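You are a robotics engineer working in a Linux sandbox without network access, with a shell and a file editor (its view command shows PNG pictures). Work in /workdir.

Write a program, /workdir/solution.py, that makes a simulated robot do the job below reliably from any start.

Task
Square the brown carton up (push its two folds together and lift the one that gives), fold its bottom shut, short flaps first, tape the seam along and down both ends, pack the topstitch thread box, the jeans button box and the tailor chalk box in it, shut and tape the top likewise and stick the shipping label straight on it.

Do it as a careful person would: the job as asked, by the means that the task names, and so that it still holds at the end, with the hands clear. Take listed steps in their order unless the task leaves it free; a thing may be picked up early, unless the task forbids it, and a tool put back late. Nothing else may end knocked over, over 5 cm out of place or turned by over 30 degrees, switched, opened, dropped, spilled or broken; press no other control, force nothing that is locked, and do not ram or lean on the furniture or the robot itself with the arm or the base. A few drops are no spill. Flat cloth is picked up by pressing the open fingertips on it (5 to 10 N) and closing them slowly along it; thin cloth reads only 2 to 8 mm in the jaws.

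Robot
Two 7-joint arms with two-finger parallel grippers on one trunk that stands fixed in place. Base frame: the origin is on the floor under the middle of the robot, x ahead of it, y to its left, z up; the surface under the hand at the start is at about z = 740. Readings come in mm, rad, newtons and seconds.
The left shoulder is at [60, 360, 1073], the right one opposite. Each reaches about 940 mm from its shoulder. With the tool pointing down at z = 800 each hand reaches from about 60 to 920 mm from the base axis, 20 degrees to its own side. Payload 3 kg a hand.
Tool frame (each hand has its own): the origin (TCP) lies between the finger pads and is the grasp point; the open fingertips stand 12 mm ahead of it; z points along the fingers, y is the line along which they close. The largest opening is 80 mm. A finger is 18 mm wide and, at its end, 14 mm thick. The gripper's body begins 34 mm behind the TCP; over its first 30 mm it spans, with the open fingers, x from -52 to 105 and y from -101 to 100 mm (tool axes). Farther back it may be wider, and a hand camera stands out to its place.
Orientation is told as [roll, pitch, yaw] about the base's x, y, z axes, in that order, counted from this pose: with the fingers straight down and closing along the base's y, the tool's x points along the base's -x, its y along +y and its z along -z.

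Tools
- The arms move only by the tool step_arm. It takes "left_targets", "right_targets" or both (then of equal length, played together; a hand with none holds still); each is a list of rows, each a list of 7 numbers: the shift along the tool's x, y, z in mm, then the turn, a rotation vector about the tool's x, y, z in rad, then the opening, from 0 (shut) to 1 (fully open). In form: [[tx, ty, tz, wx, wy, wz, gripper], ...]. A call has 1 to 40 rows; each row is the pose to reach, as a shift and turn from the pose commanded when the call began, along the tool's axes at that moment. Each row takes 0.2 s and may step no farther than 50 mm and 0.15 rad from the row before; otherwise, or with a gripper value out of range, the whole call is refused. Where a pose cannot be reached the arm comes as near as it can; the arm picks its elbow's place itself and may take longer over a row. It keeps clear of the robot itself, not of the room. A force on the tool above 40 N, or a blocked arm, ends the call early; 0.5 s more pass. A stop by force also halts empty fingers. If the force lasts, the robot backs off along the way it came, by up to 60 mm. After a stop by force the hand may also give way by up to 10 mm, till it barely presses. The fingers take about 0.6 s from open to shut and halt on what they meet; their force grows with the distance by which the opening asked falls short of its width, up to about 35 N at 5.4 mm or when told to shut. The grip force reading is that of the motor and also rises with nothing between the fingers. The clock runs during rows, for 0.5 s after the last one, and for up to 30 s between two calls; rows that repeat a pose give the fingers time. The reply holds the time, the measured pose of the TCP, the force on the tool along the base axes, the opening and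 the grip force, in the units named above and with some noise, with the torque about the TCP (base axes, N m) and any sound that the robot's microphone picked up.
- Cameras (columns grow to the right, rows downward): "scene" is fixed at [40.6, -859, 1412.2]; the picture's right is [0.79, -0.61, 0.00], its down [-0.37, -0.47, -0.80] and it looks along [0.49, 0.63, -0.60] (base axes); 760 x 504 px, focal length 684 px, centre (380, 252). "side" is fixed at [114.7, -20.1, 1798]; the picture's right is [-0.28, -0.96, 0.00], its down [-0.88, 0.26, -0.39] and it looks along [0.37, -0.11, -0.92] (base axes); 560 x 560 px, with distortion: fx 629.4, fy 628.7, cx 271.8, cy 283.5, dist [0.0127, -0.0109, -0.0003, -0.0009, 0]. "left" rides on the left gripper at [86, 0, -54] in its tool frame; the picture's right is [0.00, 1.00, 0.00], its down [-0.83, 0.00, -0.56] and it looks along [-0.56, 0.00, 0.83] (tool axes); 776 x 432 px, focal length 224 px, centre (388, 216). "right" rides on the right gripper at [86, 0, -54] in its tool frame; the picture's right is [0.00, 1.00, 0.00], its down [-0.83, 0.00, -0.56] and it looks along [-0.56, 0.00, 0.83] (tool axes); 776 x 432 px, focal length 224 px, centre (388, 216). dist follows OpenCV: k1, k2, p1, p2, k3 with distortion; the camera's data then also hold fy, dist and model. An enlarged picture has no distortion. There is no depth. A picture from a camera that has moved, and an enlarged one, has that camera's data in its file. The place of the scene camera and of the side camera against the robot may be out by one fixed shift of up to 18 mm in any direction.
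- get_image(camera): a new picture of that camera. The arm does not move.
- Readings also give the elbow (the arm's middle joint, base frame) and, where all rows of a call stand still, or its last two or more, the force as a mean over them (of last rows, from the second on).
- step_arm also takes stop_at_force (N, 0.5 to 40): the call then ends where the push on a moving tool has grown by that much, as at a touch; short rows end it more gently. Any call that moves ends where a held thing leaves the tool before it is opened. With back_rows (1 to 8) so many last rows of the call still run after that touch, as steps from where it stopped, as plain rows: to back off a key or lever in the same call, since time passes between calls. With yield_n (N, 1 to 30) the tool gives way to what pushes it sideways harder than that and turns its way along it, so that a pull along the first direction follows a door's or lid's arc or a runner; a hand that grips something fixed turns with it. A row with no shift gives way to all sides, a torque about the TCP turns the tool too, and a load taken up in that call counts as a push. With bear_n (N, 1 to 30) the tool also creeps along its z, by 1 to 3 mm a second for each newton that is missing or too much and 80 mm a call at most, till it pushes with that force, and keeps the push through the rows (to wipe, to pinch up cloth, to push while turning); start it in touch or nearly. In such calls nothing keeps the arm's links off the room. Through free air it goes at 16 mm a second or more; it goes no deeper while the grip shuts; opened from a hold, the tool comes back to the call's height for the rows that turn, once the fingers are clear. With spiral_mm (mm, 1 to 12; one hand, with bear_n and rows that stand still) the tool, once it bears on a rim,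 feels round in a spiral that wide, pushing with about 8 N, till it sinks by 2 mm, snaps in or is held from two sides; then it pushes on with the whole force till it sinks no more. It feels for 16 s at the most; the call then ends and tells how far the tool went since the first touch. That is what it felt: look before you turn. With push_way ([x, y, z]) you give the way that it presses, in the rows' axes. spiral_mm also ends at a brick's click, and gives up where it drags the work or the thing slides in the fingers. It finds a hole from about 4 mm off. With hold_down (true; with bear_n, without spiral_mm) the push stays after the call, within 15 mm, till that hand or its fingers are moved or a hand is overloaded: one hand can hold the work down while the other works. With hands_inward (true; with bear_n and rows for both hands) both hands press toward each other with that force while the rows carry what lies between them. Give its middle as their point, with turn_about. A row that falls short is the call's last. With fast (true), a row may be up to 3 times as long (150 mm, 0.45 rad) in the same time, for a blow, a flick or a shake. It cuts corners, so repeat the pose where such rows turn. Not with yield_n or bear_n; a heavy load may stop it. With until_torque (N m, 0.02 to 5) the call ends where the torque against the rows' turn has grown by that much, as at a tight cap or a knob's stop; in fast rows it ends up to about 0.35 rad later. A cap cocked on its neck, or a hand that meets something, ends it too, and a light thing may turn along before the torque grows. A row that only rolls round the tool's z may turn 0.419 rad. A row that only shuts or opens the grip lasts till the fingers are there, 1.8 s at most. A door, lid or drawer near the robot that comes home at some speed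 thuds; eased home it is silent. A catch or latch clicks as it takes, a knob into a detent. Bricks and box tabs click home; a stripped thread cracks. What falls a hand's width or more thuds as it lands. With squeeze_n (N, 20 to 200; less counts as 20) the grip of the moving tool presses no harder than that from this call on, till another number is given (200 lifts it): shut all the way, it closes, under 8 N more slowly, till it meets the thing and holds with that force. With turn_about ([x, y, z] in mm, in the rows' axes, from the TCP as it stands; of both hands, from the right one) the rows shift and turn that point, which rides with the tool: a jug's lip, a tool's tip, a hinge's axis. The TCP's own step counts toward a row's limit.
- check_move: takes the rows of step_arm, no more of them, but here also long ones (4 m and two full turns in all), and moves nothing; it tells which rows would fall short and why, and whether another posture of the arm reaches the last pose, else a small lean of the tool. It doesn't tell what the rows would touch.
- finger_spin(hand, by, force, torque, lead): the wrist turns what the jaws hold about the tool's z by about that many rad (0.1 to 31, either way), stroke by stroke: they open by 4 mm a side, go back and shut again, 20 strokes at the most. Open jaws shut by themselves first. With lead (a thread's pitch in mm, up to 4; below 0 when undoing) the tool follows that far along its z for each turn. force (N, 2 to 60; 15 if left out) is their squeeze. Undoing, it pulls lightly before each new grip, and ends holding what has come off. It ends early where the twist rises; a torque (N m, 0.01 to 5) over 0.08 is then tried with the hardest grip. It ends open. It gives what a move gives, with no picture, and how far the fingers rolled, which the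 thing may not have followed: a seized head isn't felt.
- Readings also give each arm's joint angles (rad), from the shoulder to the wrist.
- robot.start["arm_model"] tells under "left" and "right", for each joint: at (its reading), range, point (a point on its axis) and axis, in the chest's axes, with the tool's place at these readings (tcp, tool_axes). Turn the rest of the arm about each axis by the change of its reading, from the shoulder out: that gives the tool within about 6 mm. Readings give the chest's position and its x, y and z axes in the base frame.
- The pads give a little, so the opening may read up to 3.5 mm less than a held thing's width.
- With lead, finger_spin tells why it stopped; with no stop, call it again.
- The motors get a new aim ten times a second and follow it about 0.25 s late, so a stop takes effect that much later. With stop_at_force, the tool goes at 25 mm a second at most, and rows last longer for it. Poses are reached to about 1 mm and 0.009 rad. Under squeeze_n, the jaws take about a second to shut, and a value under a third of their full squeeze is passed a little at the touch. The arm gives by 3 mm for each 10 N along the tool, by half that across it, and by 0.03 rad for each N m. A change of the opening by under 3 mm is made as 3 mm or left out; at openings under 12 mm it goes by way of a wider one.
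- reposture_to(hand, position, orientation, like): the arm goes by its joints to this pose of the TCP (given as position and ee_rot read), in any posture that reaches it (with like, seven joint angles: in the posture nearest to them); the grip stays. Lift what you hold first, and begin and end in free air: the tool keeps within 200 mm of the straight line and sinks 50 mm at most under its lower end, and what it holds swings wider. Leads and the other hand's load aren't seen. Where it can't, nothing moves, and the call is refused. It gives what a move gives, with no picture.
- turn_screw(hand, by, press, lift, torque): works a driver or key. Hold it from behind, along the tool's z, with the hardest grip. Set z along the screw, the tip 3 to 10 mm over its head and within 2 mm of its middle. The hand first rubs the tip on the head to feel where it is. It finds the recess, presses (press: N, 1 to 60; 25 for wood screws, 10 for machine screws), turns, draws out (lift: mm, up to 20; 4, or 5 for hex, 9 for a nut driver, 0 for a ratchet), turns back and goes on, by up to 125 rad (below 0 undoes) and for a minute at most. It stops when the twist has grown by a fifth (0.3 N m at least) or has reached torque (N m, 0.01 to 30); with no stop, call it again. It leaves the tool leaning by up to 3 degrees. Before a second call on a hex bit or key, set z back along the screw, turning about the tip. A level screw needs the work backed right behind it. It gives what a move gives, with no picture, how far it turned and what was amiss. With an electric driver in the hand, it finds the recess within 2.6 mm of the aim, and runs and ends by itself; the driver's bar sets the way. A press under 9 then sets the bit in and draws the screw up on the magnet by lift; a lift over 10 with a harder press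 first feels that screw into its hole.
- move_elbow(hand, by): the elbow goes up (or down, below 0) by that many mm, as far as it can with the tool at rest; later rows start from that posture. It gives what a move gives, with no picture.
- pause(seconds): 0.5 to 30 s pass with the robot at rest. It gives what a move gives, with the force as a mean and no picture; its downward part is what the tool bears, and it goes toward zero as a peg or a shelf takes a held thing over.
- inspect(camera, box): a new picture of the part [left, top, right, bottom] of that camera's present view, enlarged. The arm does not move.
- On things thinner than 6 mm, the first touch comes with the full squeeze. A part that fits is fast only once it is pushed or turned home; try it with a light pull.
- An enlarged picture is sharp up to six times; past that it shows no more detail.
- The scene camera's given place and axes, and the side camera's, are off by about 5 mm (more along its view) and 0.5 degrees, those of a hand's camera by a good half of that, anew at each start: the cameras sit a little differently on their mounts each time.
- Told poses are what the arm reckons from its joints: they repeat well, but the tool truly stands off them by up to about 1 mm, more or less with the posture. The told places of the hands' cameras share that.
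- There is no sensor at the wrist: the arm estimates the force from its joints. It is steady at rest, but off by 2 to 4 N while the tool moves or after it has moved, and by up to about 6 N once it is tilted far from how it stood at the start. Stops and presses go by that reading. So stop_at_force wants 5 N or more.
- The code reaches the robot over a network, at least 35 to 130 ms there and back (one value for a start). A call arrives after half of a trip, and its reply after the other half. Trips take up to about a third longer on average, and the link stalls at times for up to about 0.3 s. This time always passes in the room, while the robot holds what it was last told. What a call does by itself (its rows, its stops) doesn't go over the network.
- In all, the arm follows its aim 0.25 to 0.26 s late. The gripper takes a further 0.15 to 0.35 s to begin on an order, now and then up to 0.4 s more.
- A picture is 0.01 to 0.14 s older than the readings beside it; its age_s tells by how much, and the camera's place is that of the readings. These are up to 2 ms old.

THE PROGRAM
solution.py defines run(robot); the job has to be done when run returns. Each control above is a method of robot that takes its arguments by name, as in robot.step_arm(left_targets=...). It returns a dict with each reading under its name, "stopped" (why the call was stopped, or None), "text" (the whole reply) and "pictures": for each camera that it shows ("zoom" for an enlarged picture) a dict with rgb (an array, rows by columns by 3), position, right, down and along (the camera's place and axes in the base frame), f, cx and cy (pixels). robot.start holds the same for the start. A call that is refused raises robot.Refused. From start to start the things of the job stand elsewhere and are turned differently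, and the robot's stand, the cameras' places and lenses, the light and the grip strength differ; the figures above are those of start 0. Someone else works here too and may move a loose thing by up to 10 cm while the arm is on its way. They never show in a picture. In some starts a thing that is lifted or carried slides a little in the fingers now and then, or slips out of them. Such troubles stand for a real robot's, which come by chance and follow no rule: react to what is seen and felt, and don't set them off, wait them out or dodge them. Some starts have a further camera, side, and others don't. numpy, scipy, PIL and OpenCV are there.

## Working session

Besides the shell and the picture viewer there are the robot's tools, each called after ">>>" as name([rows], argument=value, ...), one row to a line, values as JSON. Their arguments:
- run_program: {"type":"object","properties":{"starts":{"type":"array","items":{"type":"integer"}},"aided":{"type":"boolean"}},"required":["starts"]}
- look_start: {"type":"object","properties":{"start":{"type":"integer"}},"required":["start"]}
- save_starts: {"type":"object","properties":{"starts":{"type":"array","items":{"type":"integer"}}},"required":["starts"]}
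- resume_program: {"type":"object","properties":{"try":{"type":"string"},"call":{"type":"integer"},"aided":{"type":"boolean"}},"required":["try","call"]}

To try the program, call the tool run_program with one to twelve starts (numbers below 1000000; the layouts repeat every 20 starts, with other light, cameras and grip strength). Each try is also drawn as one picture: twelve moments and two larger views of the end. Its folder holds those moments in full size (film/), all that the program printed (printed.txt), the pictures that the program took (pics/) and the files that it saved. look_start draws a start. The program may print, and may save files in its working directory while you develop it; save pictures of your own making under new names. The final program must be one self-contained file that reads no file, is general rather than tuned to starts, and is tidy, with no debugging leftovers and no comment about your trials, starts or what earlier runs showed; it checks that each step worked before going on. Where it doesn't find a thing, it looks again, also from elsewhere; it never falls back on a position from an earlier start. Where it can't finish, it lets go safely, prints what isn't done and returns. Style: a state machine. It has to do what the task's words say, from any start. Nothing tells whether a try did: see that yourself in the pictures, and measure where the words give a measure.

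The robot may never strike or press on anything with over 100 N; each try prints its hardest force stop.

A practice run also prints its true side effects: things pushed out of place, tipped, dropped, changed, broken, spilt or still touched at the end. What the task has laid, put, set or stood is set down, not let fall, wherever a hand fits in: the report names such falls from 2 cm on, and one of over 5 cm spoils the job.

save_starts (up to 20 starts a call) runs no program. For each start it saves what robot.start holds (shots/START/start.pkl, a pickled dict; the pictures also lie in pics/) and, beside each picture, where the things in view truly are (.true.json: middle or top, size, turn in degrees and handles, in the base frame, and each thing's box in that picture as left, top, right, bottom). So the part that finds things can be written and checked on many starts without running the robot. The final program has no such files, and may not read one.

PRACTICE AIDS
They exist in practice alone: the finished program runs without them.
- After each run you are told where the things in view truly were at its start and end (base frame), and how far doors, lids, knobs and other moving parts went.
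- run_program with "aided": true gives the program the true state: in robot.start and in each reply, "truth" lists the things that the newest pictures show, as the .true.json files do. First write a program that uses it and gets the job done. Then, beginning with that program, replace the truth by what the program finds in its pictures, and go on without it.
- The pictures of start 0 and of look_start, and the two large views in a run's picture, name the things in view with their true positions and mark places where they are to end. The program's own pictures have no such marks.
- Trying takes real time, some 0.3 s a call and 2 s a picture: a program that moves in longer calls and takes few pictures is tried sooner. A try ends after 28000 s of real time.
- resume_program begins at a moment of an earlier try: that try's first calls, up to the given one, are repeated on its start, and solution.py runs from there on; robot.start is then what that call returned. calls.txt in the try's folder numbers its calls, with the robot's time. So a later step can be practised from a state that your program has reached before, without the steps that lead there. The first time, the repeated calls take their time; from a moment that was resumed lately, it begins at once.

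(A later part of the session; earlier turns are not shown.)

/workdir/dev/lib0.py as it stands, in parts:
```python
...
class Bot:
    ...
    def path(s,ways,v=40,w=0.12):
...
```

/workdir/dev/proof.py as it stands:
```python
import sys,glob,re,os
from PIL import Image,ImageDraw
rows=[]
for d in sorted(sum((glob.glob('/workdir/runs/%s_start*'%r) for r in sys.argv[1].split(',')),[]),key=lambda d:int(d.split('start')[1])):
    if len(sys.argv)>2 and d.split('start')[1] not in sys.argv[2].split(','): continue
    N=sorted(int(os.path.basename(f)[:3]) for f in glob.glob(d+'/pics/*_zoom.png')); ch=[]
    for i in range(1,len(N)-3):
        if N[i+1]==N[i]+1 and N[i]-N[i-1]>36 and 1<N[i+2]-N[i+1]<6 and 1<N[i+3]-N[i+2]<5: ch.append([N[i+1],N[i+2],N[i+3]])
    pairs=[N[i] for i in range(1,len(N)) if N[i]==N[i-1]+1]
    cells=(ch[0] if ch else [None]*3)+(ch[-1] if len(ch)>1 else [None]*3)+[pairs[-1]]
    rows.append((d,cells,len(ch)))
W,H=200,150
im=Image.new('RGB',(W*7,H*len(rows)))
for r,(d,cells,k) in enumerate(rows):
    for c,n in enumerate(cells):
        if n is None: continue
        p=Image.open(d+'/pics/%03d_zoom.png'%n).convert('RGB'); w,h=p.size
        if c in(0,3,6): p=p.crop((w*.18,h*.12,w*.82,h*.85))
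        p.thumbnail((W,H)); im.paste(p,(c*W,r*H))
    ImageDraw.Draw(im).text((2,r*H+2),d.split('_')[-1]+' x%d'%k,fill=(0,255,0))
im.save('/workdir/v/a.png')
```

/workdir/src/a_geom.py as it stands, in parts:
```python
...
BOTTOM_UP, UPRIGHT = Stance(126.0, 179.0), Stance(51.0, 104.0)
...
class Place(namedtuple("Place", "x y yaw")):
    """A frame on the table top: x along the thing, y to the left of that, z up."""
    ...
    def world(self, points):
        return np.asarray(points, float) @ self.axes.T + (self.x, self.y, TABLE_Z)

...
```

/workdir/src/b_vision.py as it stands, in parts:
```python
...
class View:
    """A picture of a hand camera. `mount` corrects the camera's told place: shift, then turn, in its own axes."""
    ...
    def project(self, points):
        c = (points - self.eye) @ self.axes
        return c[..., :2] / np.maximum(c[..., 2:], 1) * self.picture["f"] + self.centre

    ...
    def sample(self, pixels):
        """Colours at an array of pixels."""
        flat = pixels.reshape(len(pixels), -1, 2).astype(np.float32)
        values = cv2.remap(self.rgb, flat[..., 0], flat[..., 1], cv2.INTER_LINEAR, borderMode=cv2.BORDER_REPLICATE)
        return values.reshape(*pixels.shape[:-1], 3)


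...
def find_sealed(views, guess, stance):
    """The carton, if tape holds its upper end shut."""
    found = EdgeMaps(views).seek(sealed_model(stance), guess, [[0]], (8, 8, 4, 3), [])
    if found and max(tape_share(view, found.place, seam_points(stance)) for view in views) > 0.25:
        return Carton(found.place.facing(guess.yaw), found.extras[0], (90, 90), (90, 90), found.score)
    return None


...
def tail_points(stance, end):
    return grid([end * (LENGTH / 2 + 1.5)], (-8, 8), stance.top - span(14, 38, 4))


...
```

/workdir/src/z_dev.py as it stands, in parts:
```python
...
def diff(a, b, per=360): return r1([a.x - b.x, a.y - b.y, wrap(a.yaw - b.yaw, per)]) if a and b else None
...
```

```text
truly, at the start (base frame, mm): brown carton middle [480.0, -55.0, 742.0], turned -90.0 degrees; topstitch thread box middle [483.0, 117.0, 757.0], turned -94.0 degrees; brown carton inside top [435.0, -55.0, 818.0], turned -90.0 degrees; jeans button box middle [332.0, 104.0, 755.0], turned -104.0 degrees; tailor chalk box middle [342.0, 305.0, 752.0], turned -58.0 degrees; shipping label middle [645.0, 180.0, 815.0], turned -90.0 degrees; label feeder middle [671.0, 180.0, 777.0], turned -90.0 degrees; brown carton back wall middle [480.0, -205.0, 751.0], turned to 178.0 degrees (shut 90.0, open 0.0); brown carton back top flap middle [569.0, -205.0, 751.0], turned to 0.0 degrees (shut 90.0, open 0.0); brown carton right wall middle [480.0, -240.0, 744.0], turned to 2.0 degrees (shut 90.0, open 0.0); brown carton right top flap middle [565.0, -240.0, 744.0], turned to -0.0 degrees (shut 90.0, open 0.0); brown carton front top flap middle [569.0, -55.0, 742.0], turned to 0.0 degrees (shut 90.0, open 0.0); brown carton back bottom flap middle [391.0, -205.0, 751.0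], turned to 0.0 degrees (shut 90.0, open 0.0); brown carton left wall middle [480.0, -20.0, 748.0], turned to 2.0 degrees (shut 90.0, open 0.0); brown carton left top flap middle [565.0, -20.0, 748.0], turned to 0.0 degrees (shut 90.0, open 0.0); brown carton right bottom flap middle [395.0, -240.0, 744.0], turned to -0.0 degrees (shut 90.0, open 0.0)
truly, at the end (base frame, mm): brown carton middle [508.0, -349.0, 792.0], turned -159.0 degrees; topstitch thread box middle [479.0, -287.0, 760.0], turned 111.0 degrees; jeans button box middle [482.0, -289.0, 816.0], turned 112.0 degrees; tailor chalk box middle [480.0, -288.0, 789.0], turned 112.0 degrees; shipping label middle [495.0, -235.0, 845.0], turned -69.0 degrees; brown carton front top flap middle [494.0, -314.0, 843.0], turned to 90.4 degrees (shut 90.0, open 0.0); brown carton right top flap middle [408.0, -304.0, 835.0], turned to 96.2 degrees (shut 90.0, open 0.0); red tape gun middle [518.0, -469.0, 769.0], turned 10.0 degrees; brown carton back top flap middle [460.0, -244.0, 843.0], turned to 90.4 degrees (shut 90.0, open 0.0); brown carton left top flap middle [547.0, -254.0, 835.0], turned to 96.2 degrees (shut 90.0, open 0.0); brown carton right wall middle [373.0, -319.0, 792.0], turned to 87.5 degrees (shut 90.0, open 0.0); brown carton front bottom flap middle [494.0, -314.0, 742.0], turned to 90.0 degrees (shut 90.0, open 0.0); brown carton left wall middle [581.0, -238.0, 792.0], turned to 87.5 degrees (shut 90.0, open 0.0); brown carton back wall middle [447.0, -209.0, 792.0], turned to 92.5 degrees (shut 90.0, open 0.0); brown carton left bottom flap middle [547.0, -254.0, 747.0], turned to 92.2 degrees (shut 90.0, open 0.0); brown carton back bottom flap middle [460.0, -244.0, 742.0], turned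 to 90.0 degrees (shut 90.0, open 0.0)
truly, parts that move: brown carton back wall turns from 90 (shut) to 0 (open) degrees: 178 at the start, 45.1 to 178 on the way, 92.5 at the end; brown carton back top flap turns from 90 (shut) to 0 (open) degrees: 0 at the start, -74.6 to 90.5 on the way, 90.4 at the end; brown carton right wall turns from 90 (shut) to 0 (open) degrees: 2 at the start, 2 to 134.9 on the way, 87.5 at the end; brown carton right top flap turns from 90 (shut) to 0 (open) degrees: -0 at the start, -0.2 to 163.6 on the way, 96.2 at the end; brown carton front top flap turns from 90 (shut) to 0 (open) degrees: 0 at the start, -73.7 to 90.5 on the way, 90.4 at the end; brown carton back bottom flap turns from 90 (shut) to 0 (open) degrees: 0 at the start, -2.1 to 90.5 on the way, 90 at the end; brown carton left wall turns from 90 (shut) to 0 (open) degrees: 2 at the start, 2 to 134.9 on the way, 87.5 at the end; brown carton left top flap turns from 90 (shut) to 0 (open) degrees: 0 at the start, 0 to 164.1 on the way, 96.2 at the end
tape: what the hand held slipped out
pack: what the hand held slipped out
pack: what the hand held slipped out

start 104: the program ran to its end; ended at 934 s after 441 calls; force stops 0; side effects: none; picture: runs/095_start104/film.png
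truly, at the start (base frame, mm): brown carton middle [579.0, -287.0, 742.0], turned -61.0 degrees; topstitch thread box middle [588.0, 53.0, 757.0], turned 92.0 degrees; brown carton inside top [540.0, -308.0, 818.0], turned -61.0 degrees; jeans button box middle [459.0, -42.0, 755.0], turned 141.0 degrees; tailor chalk box middle [472.0, 128.0, 752.0], turned -99.0 degrees; shipping label middle [722.0, -48.0, 815.0], turned -63.0 degrees; brown carton left bottom flap middle [488.0, -297.0, 748.0], turned to 0.0 degrees (shut 90.0, open 0.0); brown carton front bottom flap middle [501.0, -330.0, 742.0], turned to 0.1 degrees (shut 90.0, open 0.0); brown carton left wall middle [562.0, -256.0, 748.0], turned to 2.0 degrees (shut 90.0, open 0.0); brown carton back bottom flap middle [574.0, -461.0, 751.0], turned to 0.0 degrees (shut 90.0, open 0.0); brown carton back wall middle [652.0, -418.0, 751.0], turned to 178.0 degrees (shut 90.0, open 0.0); brown carton left top flap middle [637.0, -215.0, 748.0], turned to 0.0 degrees (shut 90.0, open 0.0); label feeder middle [745.0, -36.0, 777.0], turned -63.0 degrees; brown carton front top flap middle [657.0, -244.0, 742.0], turned to 0.0 degrees (shut 90.0, open 0.0); brown carton back top flap middle [729.0, -375.0, 751.0], turned to -0.1 degrees (shut 90.0, open 0.0); red tape gun middle [624.0, -628.0, 769.0], turned 22.0 degrees
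truly, at the end (base frame, mm): brown carton middle [508.0, -364.0, 792.0], turned -161.0 degrees; topstitch thread box middle [480.0, -293.0, 760.0], turned -71.0 degrees; brown carton inside top [483.0, -292.0, 748.0], turned -161.0 degrees; jeans button box middle [481.0, -294.0, 816.0], turned 110.0 degrees; tailor chalk box middle [482.0, -291.0, 789.0], turned 109.0 degrees; shipping label middle [500.0, -246.0, 845.0], turned -70.0 degrees; red tape gun middle [623.0, -627.0, 769.0], turned 22.0 degrees; brown carton front top flap middle [496.0, -328.0, 843.0], turned to 90.4 degrees (shut 90.0, open 0.0); brown carton right top flap middle [410.0, -316.0, 835.0], turned to 95.8 degrees (shut 90.0, open 0.0)
truly, parts that move: brown carton left bottom flap turns from 90 (shut) to 0 (open) degrees: 0 at the start, 0 to 161.6 on the way, 91.4 at the end; brown carton front bottom flap turns from 90 (shut) to 0 (open) degrees: 0.1 at the start, 0.1 to 90.5 on the way, 90 at the end; brown carton left wall turns from 90 (shut) to 0 (open) degrees: 2 at the start, 2 to 135 on the way, 87.6 at the end; brown carton back bottom flap turns from 90 (shut) to 0 (open) degrees: 0 at the start, -2 to 90.5 on the way, 90 at the end; brown carton back wall turns from 90 (shut) to 0 (open) degrees: 178 at the start, 45 to 178 on the way, 92.4 at the end; brown carton left top flap turns from 90 (shut) to 0 (open) degrees: 0 at the start, 0 to 162.2 on the way, 95 at the end; brown carton front top flap turns from 90 (shut) to 0 (open) degrees: 0 at the start, -74.1 to 90.5 on the way, 90.4 at the end; brown carton back top flap turns from 90 (shut) to 0 (open) degrees: -0.1 at the start, -74.6 to 90.5 on the way, 90.4 at the end

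start 105: the program ran to its end; ended at 1549 s after 664 calls; force stops 0; side effects: none; picture: runs/095_start105/film.png
truly, at the start (base frame, mm): brown carton middle [434.0, -122.0, 742.0], turned -110.0 degrees; topstitch thread box middle [316.0, 88.0, 757.0], turned 5.0 degrees; brown carton inside top [392.0, -106.0, 818.0], turned -110.0 degrees; jeans button box middle [504.0, 209.0, 755.0], turned -3.0 degrees; tailor chalk box middle [340.0, 180.0, 752.0], turned -8.0 degrees; shipping label middle [512.0, 93.0, 815.0], turned -80.0 degrees; label feeder middle [537.0, 98.0, 777.0], turned -80.0 degrees; carton leaflet middle [798.0, -294.0, 873.0], turned -97.0 degrees; brown carton back top flap middle [466.0, -293.0, 751.0], turned to 0.0 degrees (shut 90.0, open 0.0); brown carton right top flap middle [450.0, -325.0, 744.0], turned to -0.0 degrees (shut 90.0, open 0.0); brown carton front top flap middle [517.0, -152.0, 742.0], turned to 0.0 degrees (shut 90.0, open 0.0); brown carton left top flap middle [526.0, -118.0, 748.0], turned to 0.0 degrees (shut 90.0, open 0.0); brown carton back wall middle [382.0, -262.0, 751.0], turned to 178.0 degrees (shut 90.0, open 0.0); brown carton left wall middle [446.0, -89.0, 748.0], turned to 2.0 degrees (shut 90.0, open 0.0); brown carton left bottom flap middle [367.0, -59.0, 748.0], turned to 0.0 degrees (shut 90.0, open 0.0); brown carton right wall middle [370.0, -295.0, 744.0], turned to 2.0 degrees (shut 90.0, open 0.0)
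truly, at the end (base frame, mm): brown carton middle [502.0, -351.0, 792.0], turned -163.0 degrees; topstitch thread box middle [477.0, -280.0, 760.0], turned -72.0 degrees; brown carton inside top [479.0, -278.0, 748.0], turned -163.0 degrees; jeans button box middle [478.0, -281.0, 816.0], turned -71.0 degrees; tailor chalk box middle [479.0, -281.0, 789.0], turned -72.0 degrees; shipping label middle [501.0, -231.0, 845.0], turned -72.0 degrees; red tape gun middle [524.0, -597.0, 769.0], turned 3.0 degrees; brown carton front top flap middle [491.0, -314.0, 843.0], turned to 90.4 degrees (shut 90.0, open 0.0); brown carton right top flap middle [405.0, -300.0, 834.0], turned to 98.4 degrees (shut 90.0, open 0.0); label feeder middle [537.0, 98.0, 777.0], turned -80.0 degrees; brown carton right wall middle [370.0, -312.0, 792.0], turned to 87.9 degrees (shut 90.0, open 0.0); brown carton left top flap middle [547.0, -257.0, 835.0], turned to 95.9 degrees (shut 90.0, open 0.0); brown carton back top flap middle [462.0, -242.0, 843.0], turned to 90.6 degrees (shut 90.0, open 0.0); brown carton front bottom flap middle [491.0, -314.0, 742.0], turned to 90.0 degrees (shut 90.0, open 0.0)
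truly, parts that move: brown carton back top flap turns from 90 (shut) to 0 (open) degrees: 0 at the start, -75 to 90.6 on the way, 90.6 at the end; brown carton right top flap turns from 90 (shut) to 0 (open) degrees: -0 at the start, -0 to 166.5 on the way, 98.4 at the end; brown carton front top flap turns from 90 (shut) to 0 (open) degrees: 0 at the start, -73.6 to 90.5 on the way, 90.4 at the end; brown carton left top flap turns from 90 (shut) to 0 (open) degrees: 0 at the start, 0 to 163.1 on the way, 95.9 at the end; brown carton back wall turns from 90 (shut) to 0 (open) degrees: 178 at the start, 45 to 178 on the way, 92.1 at the end; brown carton left wall turns from 90 (shut) to 0 (open) degrees: 2 at the start, 2 to 135 on the way, 87.9 at the end; brown carton left bottom flap turns from 90 (shut) to 0 (open) degrees: 0 at the start, 0 to 160.8 on the way, 91 at the end; brown carton right wall turns from 90 (shut) to 0 (open) degrees: 2 at the start, 2 to 135 on the way, 87.9 at the end
tape: the arm did not get there
tape: what the hand held slipped out

start 106: the program ran to its end; ended at 987 s after 441 calls; force stops 0; side effects: none; picture: runs/095_start106/film.png
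truly, at the start (base frame, mm): brown carton middle [429.0, -121.0, 742.0], turned -84.0 degrees; topstitch thread box middle [499.0, 205.0, 757.0], turned 114.0 degrees; brown carton inside top [384.0, -125.0, 818.0], turned -84.0 degrees; jeans button box middle [325.0, 55.0, 755.0], turned -26.0 degrees; tailor chalk box middle [364.0, 217.0, 752.0], turned 80.0 degrees; shipping label middle [650.0, 109.0, 815.0], turned -86.0 degrees; brown carton back top flap middle [533.0, -260.0, 751.0], turned to 0.0 degrees (shut 90.0, open 0.0); brown carton front top flap middle [517.0, -111.0, 742.0], turned to 0.0 degrees (shut 90.0, open 0.0); brown carton left top flap middle [509.0, -77.0, 748.0], turned to 0.0 degrees (shut 90.0, open 0.0); brown carton back wall middle [445.0, -270.0, 751.0], turned to 178.0 degrees (shut 90.0, open 0.0); brown carton left wall middle [425.0, -86.0, 748.0], turned to 2.0 degrees (shut 90.0, open 0.0); brown carton right top flap middle [533.0, -295.0, 744.0], turned to -0.0 degrees (shut 90.0, open 0.0); label feeder middle [675.0, 111.0, 777.0], turned -86.0 degrees; brown carton right wall middle [449.0, -305.0, 744.0], turned to 2.0 degrees (shut 90.0, open 0.0); brown carton back bottom flap middle [357.0, -279.0, 751.0], turned to 0.0 degrees (shut 90.0, open 0.0); brown carton front bottom flap middle [340.0, -130.0, 742.0], turned to 0.0 degrees (shut 90.0, open 0.0)
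truly, at the end (base frame, mm): brown carton middle [513.0, -352.0, 792.0], turned -157.0 degrees; topstitch thread box middle [482.0, -284.0, 760.0], turned -66.0 degrees; brown carton inside top [483.0, -281.0, 748.0], turned -157.0 degrees; jeans button box middle [479.0, -282.0, 816.0], turned 113.0 degrees; tailor chalk box middle [481.0, -284.0, 789.0], turned -67.0 degrees; shipping label middle [497.0, -237.0, 845.0], turned -68.0 degrees; brown carton front top flap middle [498.0, -317.0, 843.0], turned to 90.4 degrees (shut 90.0, open 0.0); brown carton right top flap middle [411.0, -310.0, 834.0], turned to 97.9 degrees (shut 90.0, open 0.0); red tape gun middle [482.0, -514.0, 769.0], turned -11.0 degrees; brown carton right wall middle [377.0, -326.0, 792.0], turned to 87.5 degrees (shut 90.0, open 0.0); brown carton back top flap middle [462.0, -248.0, 843.0], turned to 90.5 degrees (shut 90.0, open 0.0); brown carton left top flap middle [548.0, -255.0, 835.0], turned to 95.6 degrees (shut 90.0, open 0.0); brown carton front bottom flap middle [498.0, -317.0, 742.0], turned to 90.0 degrees (shut 90.0, open 0.0); brown carton back wall middle [447.0, -213.0, 792.0], turned to 92.5 degrees (shut 90.0, open 0.0); brown carton left wall middle [583.0, -238.0, 792.0], turned to 87.5 degrees (shut 90.0, open 0.0); brown carton back bottom flap middle [462.0, -248.0, 742.0], turned to 90.0 degrees (shut 90.0, open 0.0)
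truly, parts that move: brown carton back top flap turns from 90 (shut) to 0 (open) degrees: 0 at the start, -74.6 to 90.5 on the way, 90.5 at the end; brown carton front top flap turns from 90 (shut) to 0 (open) degrees: 0 at the start, -73.8 to 90.5 on the way, 90.4 at the end; brown carton left top flap turns from 90 (shut) to 0 (open) degrees: 0 at the start, 0 to 162.7 on the way, 95.6 at the end; brown carton back wall turns from 90 (shut) to 0 (open) degrees: 178 at the start, 45.1 to 178 on the way, 92.5 at the end; brown carton left wall turns from 90 (shut) to 0 (open) degrees: 2 at the start, 2 to 134.9 on the way, 87.5 at the end; brown carton right top flap turns from 90 (shut) to 0 (open) degrees: -0 at the start, -0.1 to 165.9 on the way, 97.9 at the end; brown carton right wall turns from 90 (shut) to 0 (open) degrees: 2 at the start, 2 to 134.9 on the way, 87.5 at the end; brown carton back bottom flap turns from 90 (shut) to 0 (open) degrees: 0 at the start, -2 to 90.5 on the way, 90 at the end

start 107: the program ran to its end; ended at 955 s after 443 calls; force stops 0; side effects: none; picture: runs/095_start107/film.png
truly, at the start (base frame, mm): brown carton middle [485.0, -200.0, 742.0], turned -90.0 degrees; topstitch thread box middle [515.0, 164.0, 757.0], turned 78.0 degrees; brown carton inside top [440.0, -200.0, 818.0], turned -90.0 degrees; jeans button box middle [348.0, -5.0, 755.0], turned -48.0 degrees; tailor chalk box middle [327.0, 236.0, 752.0], turned 91.0 degrees; shipping label middle [595.0, 80.0, 815.0], turned -90.0 degrees; label feeder middle [621.0, 80.0, 777.0], turned -90.0 degrees; brown carton back wall middle [485.0, -350.0, 751.0], turned to 178.0 degrees (shut 90.0, open 0.0); brown carton back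 top flap middle [574.0, -350.0, 751.0], turned to 0.0 degrees (shut 90.0, open 0.0); brown carton front top flap middle [574.0, -200.0, 742.0], turned to 0.0 degrees (shut 90.0, open 0.0); brown carton left wall middle [485.0, -165.0, 748.0], turned to 2.0 degrees (shut 90.0, open 0.0); brown carton back bottom flap middle [396.0, -350.0, 751.0], turned to 0.0 degrees (shut 90.0, open 0.0); brown carton left top flap middle [570.0, -165.0, 748.0], turned to 0.0 degrees (shut 90.0, open 0.0); brown carton front bottom flap middle [396.0, -200.0, 742.0], turned to 0.0 degrees (shut 90.0, open 0.0); brown carton left bottom flap middle [400.0, -165.0, 748.0], turned to 0.0 degrees (shut 90.0, open 0.0); carton leaflet middle [814.0, -250.0, 873.0], turned -90.0 degrees
truly, at the end (base frame, mm): brown carton middle [514.0, -351.0, 792.0], turned -155.0 degrees; topstitch thread box middle [483.0, -297.0, 760.0], turned 115.0 degrees; jeans button box middle [477.0, -287.0, 816.0], turned 115.0 degrees; tailor chalk box middle [477.0, -286.0, 789.0], turned -65.0 degrees; shipping label middle [492.0, -235.0, 845.0], turned -65.0 degrees; red tape gun middle [469.0, -569.0, 769.0], turned 10.0 degrees; brown carton right top flap middle [411.0, -313.0, 835.0], turned to 95.7 degrees (shut 90.0, open 0.0); brown carton front top flap middle [498.0, -317.0, 843.0], turned to 90.4 degrees (shut 90.0, open 0.0); brown carton right wall middle [377.0, -331.0, 792.0], turned to 87.5 degrees (shut 90.0, open 0.0); brown carton back top flap middle [459.0, -250.0, 843.0], turned to 90.4 degrees (shut 90.0, open 0.0); brown carton left top flap middle [546.0, -253.0, 835.0], turned to 95.9 degrees (shut 90.0, open 0.0); brown carton front bottom flap middle [498.0, -317.0,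 742.0], turned to 90.0 degrees (shut 90.0, open 0.0)
truly, parts that move: brown carton back wall turns from 90 (shut) to 0 (open) degrees: 178 at the start, 45 to 178 on the way, 92.5 at the end; brown carton back top flap turns from 90 (shut) to 0 (open) degrees: 0 at the start, -74.5 to 90.5 on the way, 90.4 at the end; brown carton front top flap turns from 90 (shut) to 0 (open) degrees: 0 at the start, -74.7 to 90.5 on the way, 90.4 at the end; brown carton left wall turns from 90 (shut) to 0 (open) degrees: 2 at the start, 2 to 135 on the way, 87.5 at the end; brown carton back bottom flap turns from 90 (shut) to 0 (open) degrees: 0 at the start, -2 to 90.4 on the way, 90 at the end; brown carton left top flap turns from 90 (shut) to 0 (open) degrees: 0 at the start, 0 to 163.7 on the way, 95.9 at the end; brown carton front bottom flap turns from 90 (shut) to 0 (open) degrees: 0 at the start, 0 to 90.5 on the way, 90 at the end; brown carton left bottom flap turns from 90 (shut) to 0 (open) degrees: 0 at the start, 0 to 164 on the way, 92.5 at the end

start 112: the program ran to its end; ended at 1128 s after 531 calls; force stops 1, the hardest at 40 N; side effects: none; picture: runs/095_start112/film.png
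truly, at the start (base frame, mm): brown carton middle [450.0, -178.0, 742.0], turned -75.0 degrees; topstitch thread box middle [414.0, 174.0, 757.0], turned 166.0 degrees; brown carton inside top [407.0, -189.0, 818.0], turned -75.0 degrees; jeans button box middle [483.0, 67.0, 755.0], turned 170.0 degrees; tailor chalk box middle [375.0, 71.0, 752.0], turned -152.0 degrees; shipping label middle [603.0, 90.0, 815.0], turned -94.0 degrees; brown carton back top flap middle [574.0, -300.0, 751.0], turned to 0.0 degrees (shut 90.0, open 0.0); brown carton back wall middle [488.0, -323.0, 751.0], turned to 178.0 degrees (shut 90.0, open 0.0); brown carton right wall middle [497.0, -357.0, 744.0], turned to 2.0 degrees (shut 90.0, open 0.0); brown carton front top flap middle [536.0, -155.0, 742.0], turned to 0.0 degrees (shut 90.0, open 0.0); red tape gun middle [521.0, -518.0, 769.0], turned 14.0 degrees; label feeder middle [629.0, 89.0, 777.0], turned -94.0 degrees; brown carton left top flap middle [523.0, -122.0, 748.0], turned to 0.0 degrees (shut 90.0, open 0.0); carton leaflet middle [852.0, -124.0, 873.0], turned -89.0 degrees; brown carton back bottom flap middle [403.0, -345.0, 751.0], turned to 0.0 degrees (shut 90.0, open 0.0); brown carton right bottom flap middle [415.0, -378.0, 744.0], turned to -0.0 degrees (shut 90.0, open 0.0)
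truly, at the end (base frame, mm): brown carton middle [511.0, -366.0, 792.0], turned -159.0 degrees; topstitch thread box middle [483.0, -294.0, 760.0], turned 111.0 degrees; brown carton inside top [483.0, -294.0, 748.0], turned -159.0 degrees; jeans button box middle [484.0, -300.0, 816.0], turned 112.0 degrees; tailor chalk box middle [484.0, -300.0, 789.0], turned 112.0 degrees; shipping label middle [501.0, -249.0, 845.0], turned -69.0 degrees; brown carton front top flap middle [497.0, -330.0, 843.0], turned to 90.4 degrees (shut 90.0, open 0.0); red tape gun middle [521.0, -516.0, 769.0], turned 14.0 degrees; brown carton right top flap middle [411.0, -320.0, 835.0], turned to 95.9 degrees (shut 90.0, open 0.0); brown carton back top flap middle [464.0, -260.0, 843.0], turned to 90.4 degrees (shut 90.0, open 0.0); brown carton right wall middle [376.0, -335.0, 792.0], turned to 87.6 degrees (shut 90.0, open 0.0); brown carton left top flap middle [550.0, -270.0, 835.0], turned to 96.7 degrees (shut 90.0, open 0.0); brown carton front bottom flap middle [497.0, -330.0, 742.0], turned to 90.0 degrees (shut 90.0, open 0.0); brown carton left wall middle [585.0, -255.0, 792.0], turned to 87.6 degrees (shut 90.0, open 0.0); brown carton back wall middle [450.0, -225.0, 792.0], turned to 92.4 degrees (shut 90.0, open 0.0); brown carton left bottom flap middle [550.0, -270.0, 748.0], turned to 93.3 degrees (shut 90.0, open 0.0)
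truly, parts that move: brown carton back top flap turns from 90 (shut) to 0 (open) degrees: 0 at the start, -74.5 to 90.5 on the way, 90.4 at the end; brown carton back wall turns from 90 (shut) to 0 (open) degrees: 178 at the start, 45 to 178 on the way, 92.4 at the end; brown carton right wall turns from 90 (shut) to 0 (open) degrees: 2 at the start, 2 to 135 on the way, 87.6 at the end; brown carton front top flap turns from 90 (shut) to 0 (open) degrees: 0 at the start, -74.2 to 90.5 on the way, 90.4 at the end; brown carton left top flap turns from 90 (shut) to 0 (open) degrees: 0 at the start, 0 to 164.4 on the way, 96.7 at the end; brown carton back bottom flap turns from 90 (shut) to 0 (open) degrees: 0 at the start, -2 to 90.4 on the way, 90 at the end; brown carton right bottom flap turns from 90 (shut) to 0 (open) degrees: -0 at the start, -0 to 159.3 on the way, 90.5 at the end; brown carton left wall turns from 90 (shut) to 0 (open) degrees: 2 at the start, 2 to 135 on the way, 87.6 at the end
pack: the fingers missed the topstitch thread box
tape: what the hand held slipped out
label: the arm was stopped
```

```bash
cd /workdir; cp solution.py final_095.py; python3 dev/proof.py 095; for s in 98 105 112; do ls runs/095_start$s/pics | grep png | sed 's/_zoom.png//;s/.png//' | tr '\n' ' '; echo; done
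```

```text
000_left 000_right 000_scene 000_side 008_right 010 013 014_right 018 022 025 044 045 059 060 087 088 105 106 117 118 137 138 149 150 152 156 201 202 205 207 209 215 256 257 261 263 265 268 309 310 313 315 318 319 332 333 350 351 362 363 380 381 384 398_left 402 403 406 420_left 424 425 428 442_left 446 447 456 457 474 475 485 486 488 491 531 532 535 538 542 543 546 557_left 569 570 586 587 590 605 
000_left 000_right 000_scene 000_side 006_right 008 011 012_right 016 020 024 027 046 047 061 062 088 089 106 107 118 119 138 139 150 151 153 157 176 177 180 181_right 183 187 199 203 215 234 237 255 256 259 262 305 306 309 311 314 315 332 333 344 345 362 363 366 380_left 384 385 388 402_left 406 407 410 423 424 427 440_left 445 446 455 456 473 474 483 484 487 490 509 510 513 514_right 516 520 524 525 547 563 567 584 585 598 599 601 604 643 644 647 650 654 655 659 670_left 681 682 699 700 703 717 
000_left 000_right 000_scene 000_side 007_right 009 012 013_right 017 021 024 043 044 058 060 086 087 104 105 116 117 136 137 148 149 151 155 198 199 202 204 207 208 226 227 238 239 256 257 261 275 276 279 282 296_left 300 301 304 318_left 322 323 327 340_left 345 346 355 356 372 373 383 384 386 389 409 410 413 414_right 416 419 437 438 440 443 485 486 489 492 497 498 501 516 517 520 532_left 543 544 561 562 565 579 
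```

View /workdir/v/a.png

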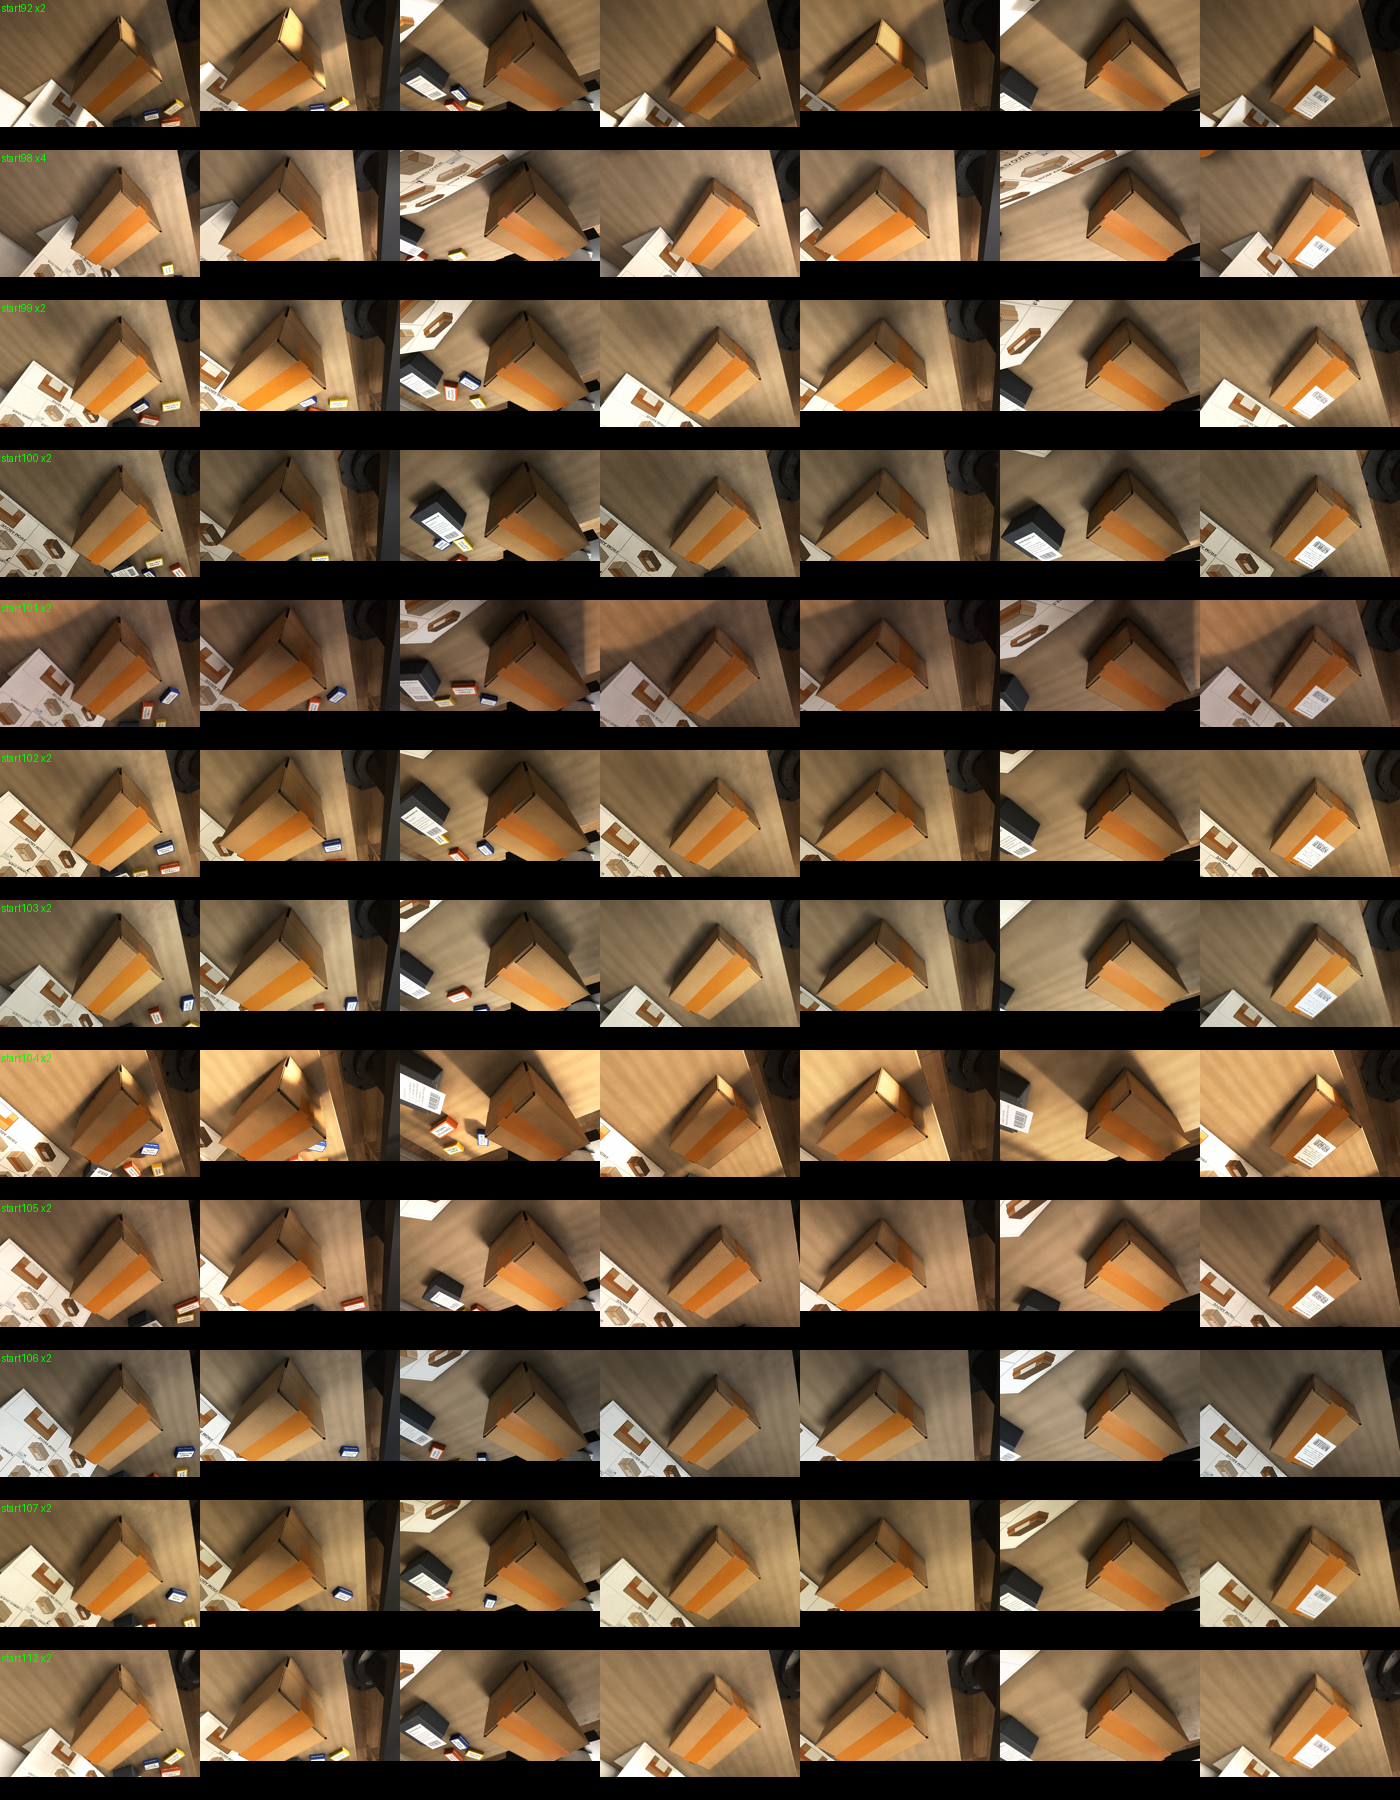

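```bash
cd /workdir; python3 - <<'E'
from PIL import Image,ImageDraw
import numpy as np
im=Image.new('RGB',(1200,500))
for i,n in enumerate((205,261,313,207,263,315)):
    p=Image.open('runs/095_start98/pics/%03d_zoom.png'%n).convert('RGB'); p.thumbnail((400,250)); im.paste(p,(i%3*400,i//3*250))
im.save('v/a.png')
E
sed -n '/^def tape_share/,/^def /p' src/b_vision.py; sed -n '/^def seam_points/,/^def [a-su-z]/p' src/*.py; sed -n '/^def tail_points/,/^def /p' src/*.py | head -12; grep -n "^TAPE_" -A1 src/d_paths.py
```

```text
def tape_share(view, place, points):
    """The share of these points on the carton that is more orange than the card to the sides of the tape."""
    def orange(where):
        return -np.diff(np.log(view.sample(view.project(place.world(where))))) @ (1, 0.25)

    card = [np.median(orange(points * (1, 0, 1) + across * Y)) for across in (-45, 45)]
    return np.mean(orange(points) > max(card) + 0.085)


def refine(view, model, score, place, least):
def seam_points(stance):
    return grid(span(-100, 100, 8), (-12, 12), [stance.top])


def tail_points(stance, end):
    return grid([end * (LENGTH / 2 + 1.5)], (-8, 8), stance.top - span(14, 38, 4))


def tape_share(view, place, points):
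    """The share of these points on the carton that is more orange than the card to the sides of the tape."""
    def orange(where):
        return -np.diff(np.log(view.sample(view.project(place.world(where))))) @ (1, 0.25)

    card = [np.median(orange(points * (1, 0, 1) + across * Y)) for across in (-45, 45)]
    return np.mean(orange(points) > max(card) + 0.085)


def refine(view, model, score, place, least):
def tail_points(stance, end):
    return grid([end * (LENGTH / 2 + 1.5)], (-8, 8), stance.top - span(14, 38, 4))


def tape_share(view, place, points):
147:TAPE_APPROACH = ((-30, 50, 0, -190), (115, 50, 10, -60), (134, 25, 10), (134, -46, 10))
148:TAPE_FAR_END = ((120, -46, 10), (116, -6, 10))
149:TAPE_FAR_CORNER = ((123, 6, 10), (123, 17, 10), (116, 19, 8), (107, 17, 5), (104, 11.5, 3), (60, 11.5, -10))
150:TAPE_TOP = ((0, 11.5, 0), (-40, 11.5, 10), (-90, 11.5, 20), (-110, 10.5, 20))
151:TAPE_NEAR_CORNER = ((-125, 12, 35), (-134, 6, 48), (-134, -12, 48))
152:TAPE_NEAR_END = ((-123, -12, 56), (-119, -46, 56))
153:TAPE_CUT = ((-122, -43, 36), (-165, -45, 30))
154:TAPE_RETREAT = ((-170, -15, 24, -30), (-145, 15, 12, -170))
155:TAPE_POSTURE = (-0.1, 0.5, -0.5, 1.7, 0.9, 2.2, 0.6)    # the elbow out, which turns the shoulder away from the handle
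156-
```

View /workdir/v/a.png

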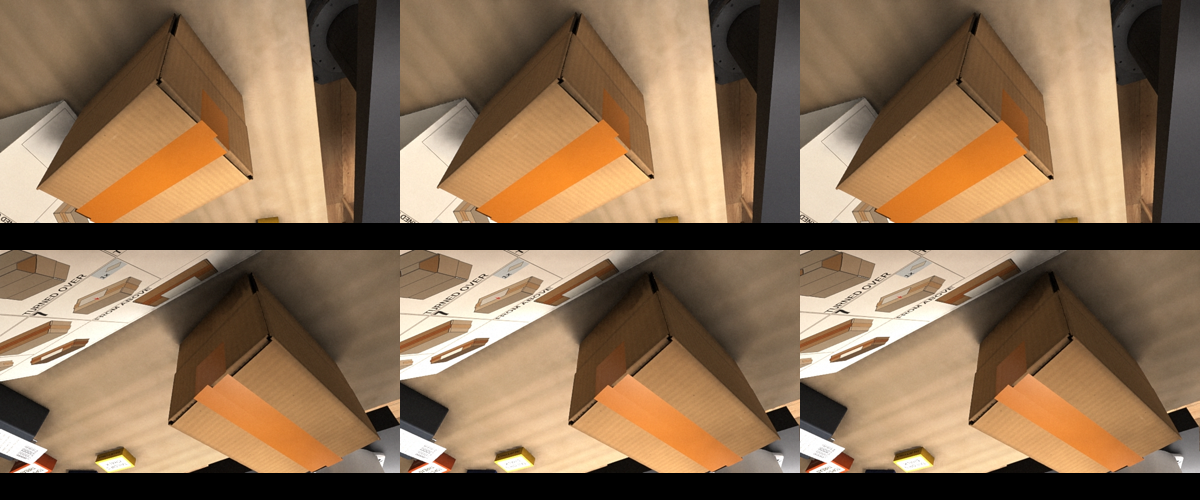

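```bash
cd /workdir; cat > dev/t62.py <<'E'
import sys,glob,os,json,pickle,runpy,numpy as np
from PIL import Image
globals().update({k:v for k,v in runpy.run_path('/workdir/final_095.py').items() if not k.startswith('__')})
def V(d,n):
    j=json.load(open(d+'/pics/%03d_zoom.json'%n)); j=dict(j.get('camera',j)) if 'position' not in j else j
    j['rgb']=np.array(Image.open(d+'/pics/%03d_zoom.png'%n).convert('RGB')); return View(j,np.zeros(6),80)
out=[]
for d in sorted(glob.glob('/workdir/runs/09[125]_start*')):
    N=sorted(int(os.path.basename(f)[:3]) for f in glob.glob(d+'/pics/*_zoom.png')); ch=[]
    for i in range(1,len(N)-3):
        if N[i+1]==N[i]+1 and N[i]-N[i-1]>36 and 1<N[i+2]-N[i+1]<6 and 1<N[i+3]-N[i+2]<5: ch.append(N[i:i+4])
    for k,c in enumerate(ch):
        st=UPRIGHT if k==len(ch)-1 and len(ch)>1 else BOTTOM_UP
        vs=[V(d,n) for n in c]; f=find_sealed(vs[:2],Place(500,-275,18),st)
        if not f: print(d,c,'nofit'); continue
        for end,v in zip((-1,1),vs[2:]):
            P=tail_points(st,end); L=lambda w:np.log(v.sample(v.project(f.place.world(w))))
            out.append((d[14:],c[0],end,L(P),[L(P*(1,0,1)+a*Y) for a in (-45,45)],L(P-55*Z) if st==BOTTOM_UP else None,[L(P*(1,0,1)+a*Y-55*Z) for a in (-45,45)]))
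pickle.dump(out,open('/workdir/data/tails.pkl','wb'))
E
time python3 dev/t62.py; cat > dev/t63.py <<'E'
import pickle,numpy as np
O=pickle.load(open('/workdir/data/tails.pkl','rb')); print(len(O))
for w in (0.25,0.1,0,-0.1):
    def m(L,C,q):
        o=lambda x:-np.diff(x)@(1,w); return np.percentile(o(L),q)-max(np.median(o(c)) for c in C)
    pos=sorted((round(m(o[3],o[4],20),3),o[0][4:],o[1],o[2]) for o in O); neg=sorted(round(m(o[5],o[6],20),3) for o in O if o[5] is not None)
    print(w,'pos',[(float(p[0]),*p[1:]) for p in pos[:7]],'med',pos[len(pos)//2][0],'neg',[float(x) for x in neg[-4:]])
E
python3 dev/t63.py
```

```text
/workdir/runs/092_start90 [196, 197, 200, 202] nofit
/workdir/runs/095_start102 [220, 221, 224, 226] nofit
122
0.25 pos [(0.068, 'start96', 409, 1), (0.072, 'start98', 201, 1), (0.074, 'start103', 507, 1), (0.08, 'start98', 309, 1), (0.083, 'start98', 256, 1), (0.111, 'start87', 198, 1), (0.114, 'start90', 531, 1)] med 0.266 neg [0.02, 0.023, 0.026, 0.029]
0.1 pos [(0.052, 'start96', 409, 1), (0.067, 'start103', 507, 1), (0.076, 'start98', 201, 1), (0.089, 'start98', 256, 1), (0.091, 'start98', 309, 1), (0.099, 'start87', 198, 1), (0.101, 'start90', 531, 1)] med 0.22 neg [0.018, 0.019, 0.02, 0.031]
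0 pos [(0.043, 'start96', 409, 1), (0.06, 'start103', 507, 1), (0.078, 'start98', 201, 1), (0.091, 'start87', 198, 1), (0.091, 'start90', 531, 1), (0.094, 'start98', 256, 1), (0.094, 'start98', 309, 1)] med 0.191 neg [0.014, 0.017, 0.017, 0.025]
-0.1 pos [(0.034, 'start96', 409, 1), (0.053, 'start103', 507, 1), (0.08, 'start98', 201, 1), (0.081, 'start90', 531, 1), (0.087, 'start87', 198, 1), (0.096, 'start93', 466, 1), (0.098, 'start98', 256, 1)] med 0.159 neg [0.008, 0.015, 0.017, 0.02]
real	1m38.392s
user	1m36.754s
sys	0m1.360s
```

```bash
cd /workdir; sed -i 's/> max(card) + 0.085)/> max(card) + 0.05)/' src/b_vision.py; awk '$1>=478 && $1<=505 {printf "%s:%s:%s ", $1,$2,substr($4,1,4)}' runs/095_start112/calls.txt; echo; awk '$4=="inspect"||$4=="get_image" {printf "%s ", $1}' runs/095_start112/calls.txt | tail -c 90; echo; python3 - <<'E'
from PIL import Image
import json
im=Image.new('RGB',(1400,420))
for i,n in enumerate((501,520)):
    p=Image.open('/workdir/runs/095_start112/pics/%03d_zoom.png'%n).convert('RGB'); p.thumbnail((700,420)); im.paste(p,(i*700,0)); print(json.load(open('/workdir/runs/095_start112/pics/%03d_zoom.json'%n)))
im.save('/workdir/v/a.png')
E
```

```text
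478:1037.4:step 479:1040.2:step 480:1040.3:get_ 481:1045.3:step 482:1051.1:step 483:1054.0:step 484:1055.2:paus 485:1058.2:step 486:1059.4:step 487:1060.8:step 488:1063.0:step 489:1065.5:repo 490:1067.6:repo 491:1067.7:insp 492:1067.8:insp 493:1070.9:repo 494:1073.8:step 495:1075.3:step 496:1076.9:step 497:1077.7:step 498:1078.9:step 499:1080.5:step 500:1081.3:step 501:1082.9:step 502:1084.6:step 503:1085.4:step 504:1087.2:step 505:1088.9:step 
9 372 389 390 392 395 435 436 439 442 446 447 450 465 466 469 480 491 492 508 509 512 526 
{'position': [471.2, 98.6, 1014.3], 'right': [0.0641, 0.9979, 0.0005], 'down': [0.6663, -0.0432, 0.7444], 'along': [0.7429, -0.0473, -0.6677], 'f': 224.5, 'cx': 388.0, 'cy': 216.0, 'age_s': 0.034}
{'position': [471.7, 99.3, 1013.9], 'right': [0.0665, 0.9977, -0.0001], 'down': [0.667, -0.0444, 0.7437], 'along': [0.7421, -0.0496, -0.6685], 'f': 224.5, 'cx': 388.0, 'cy': 216.0, 'age_s': 0.039}
```

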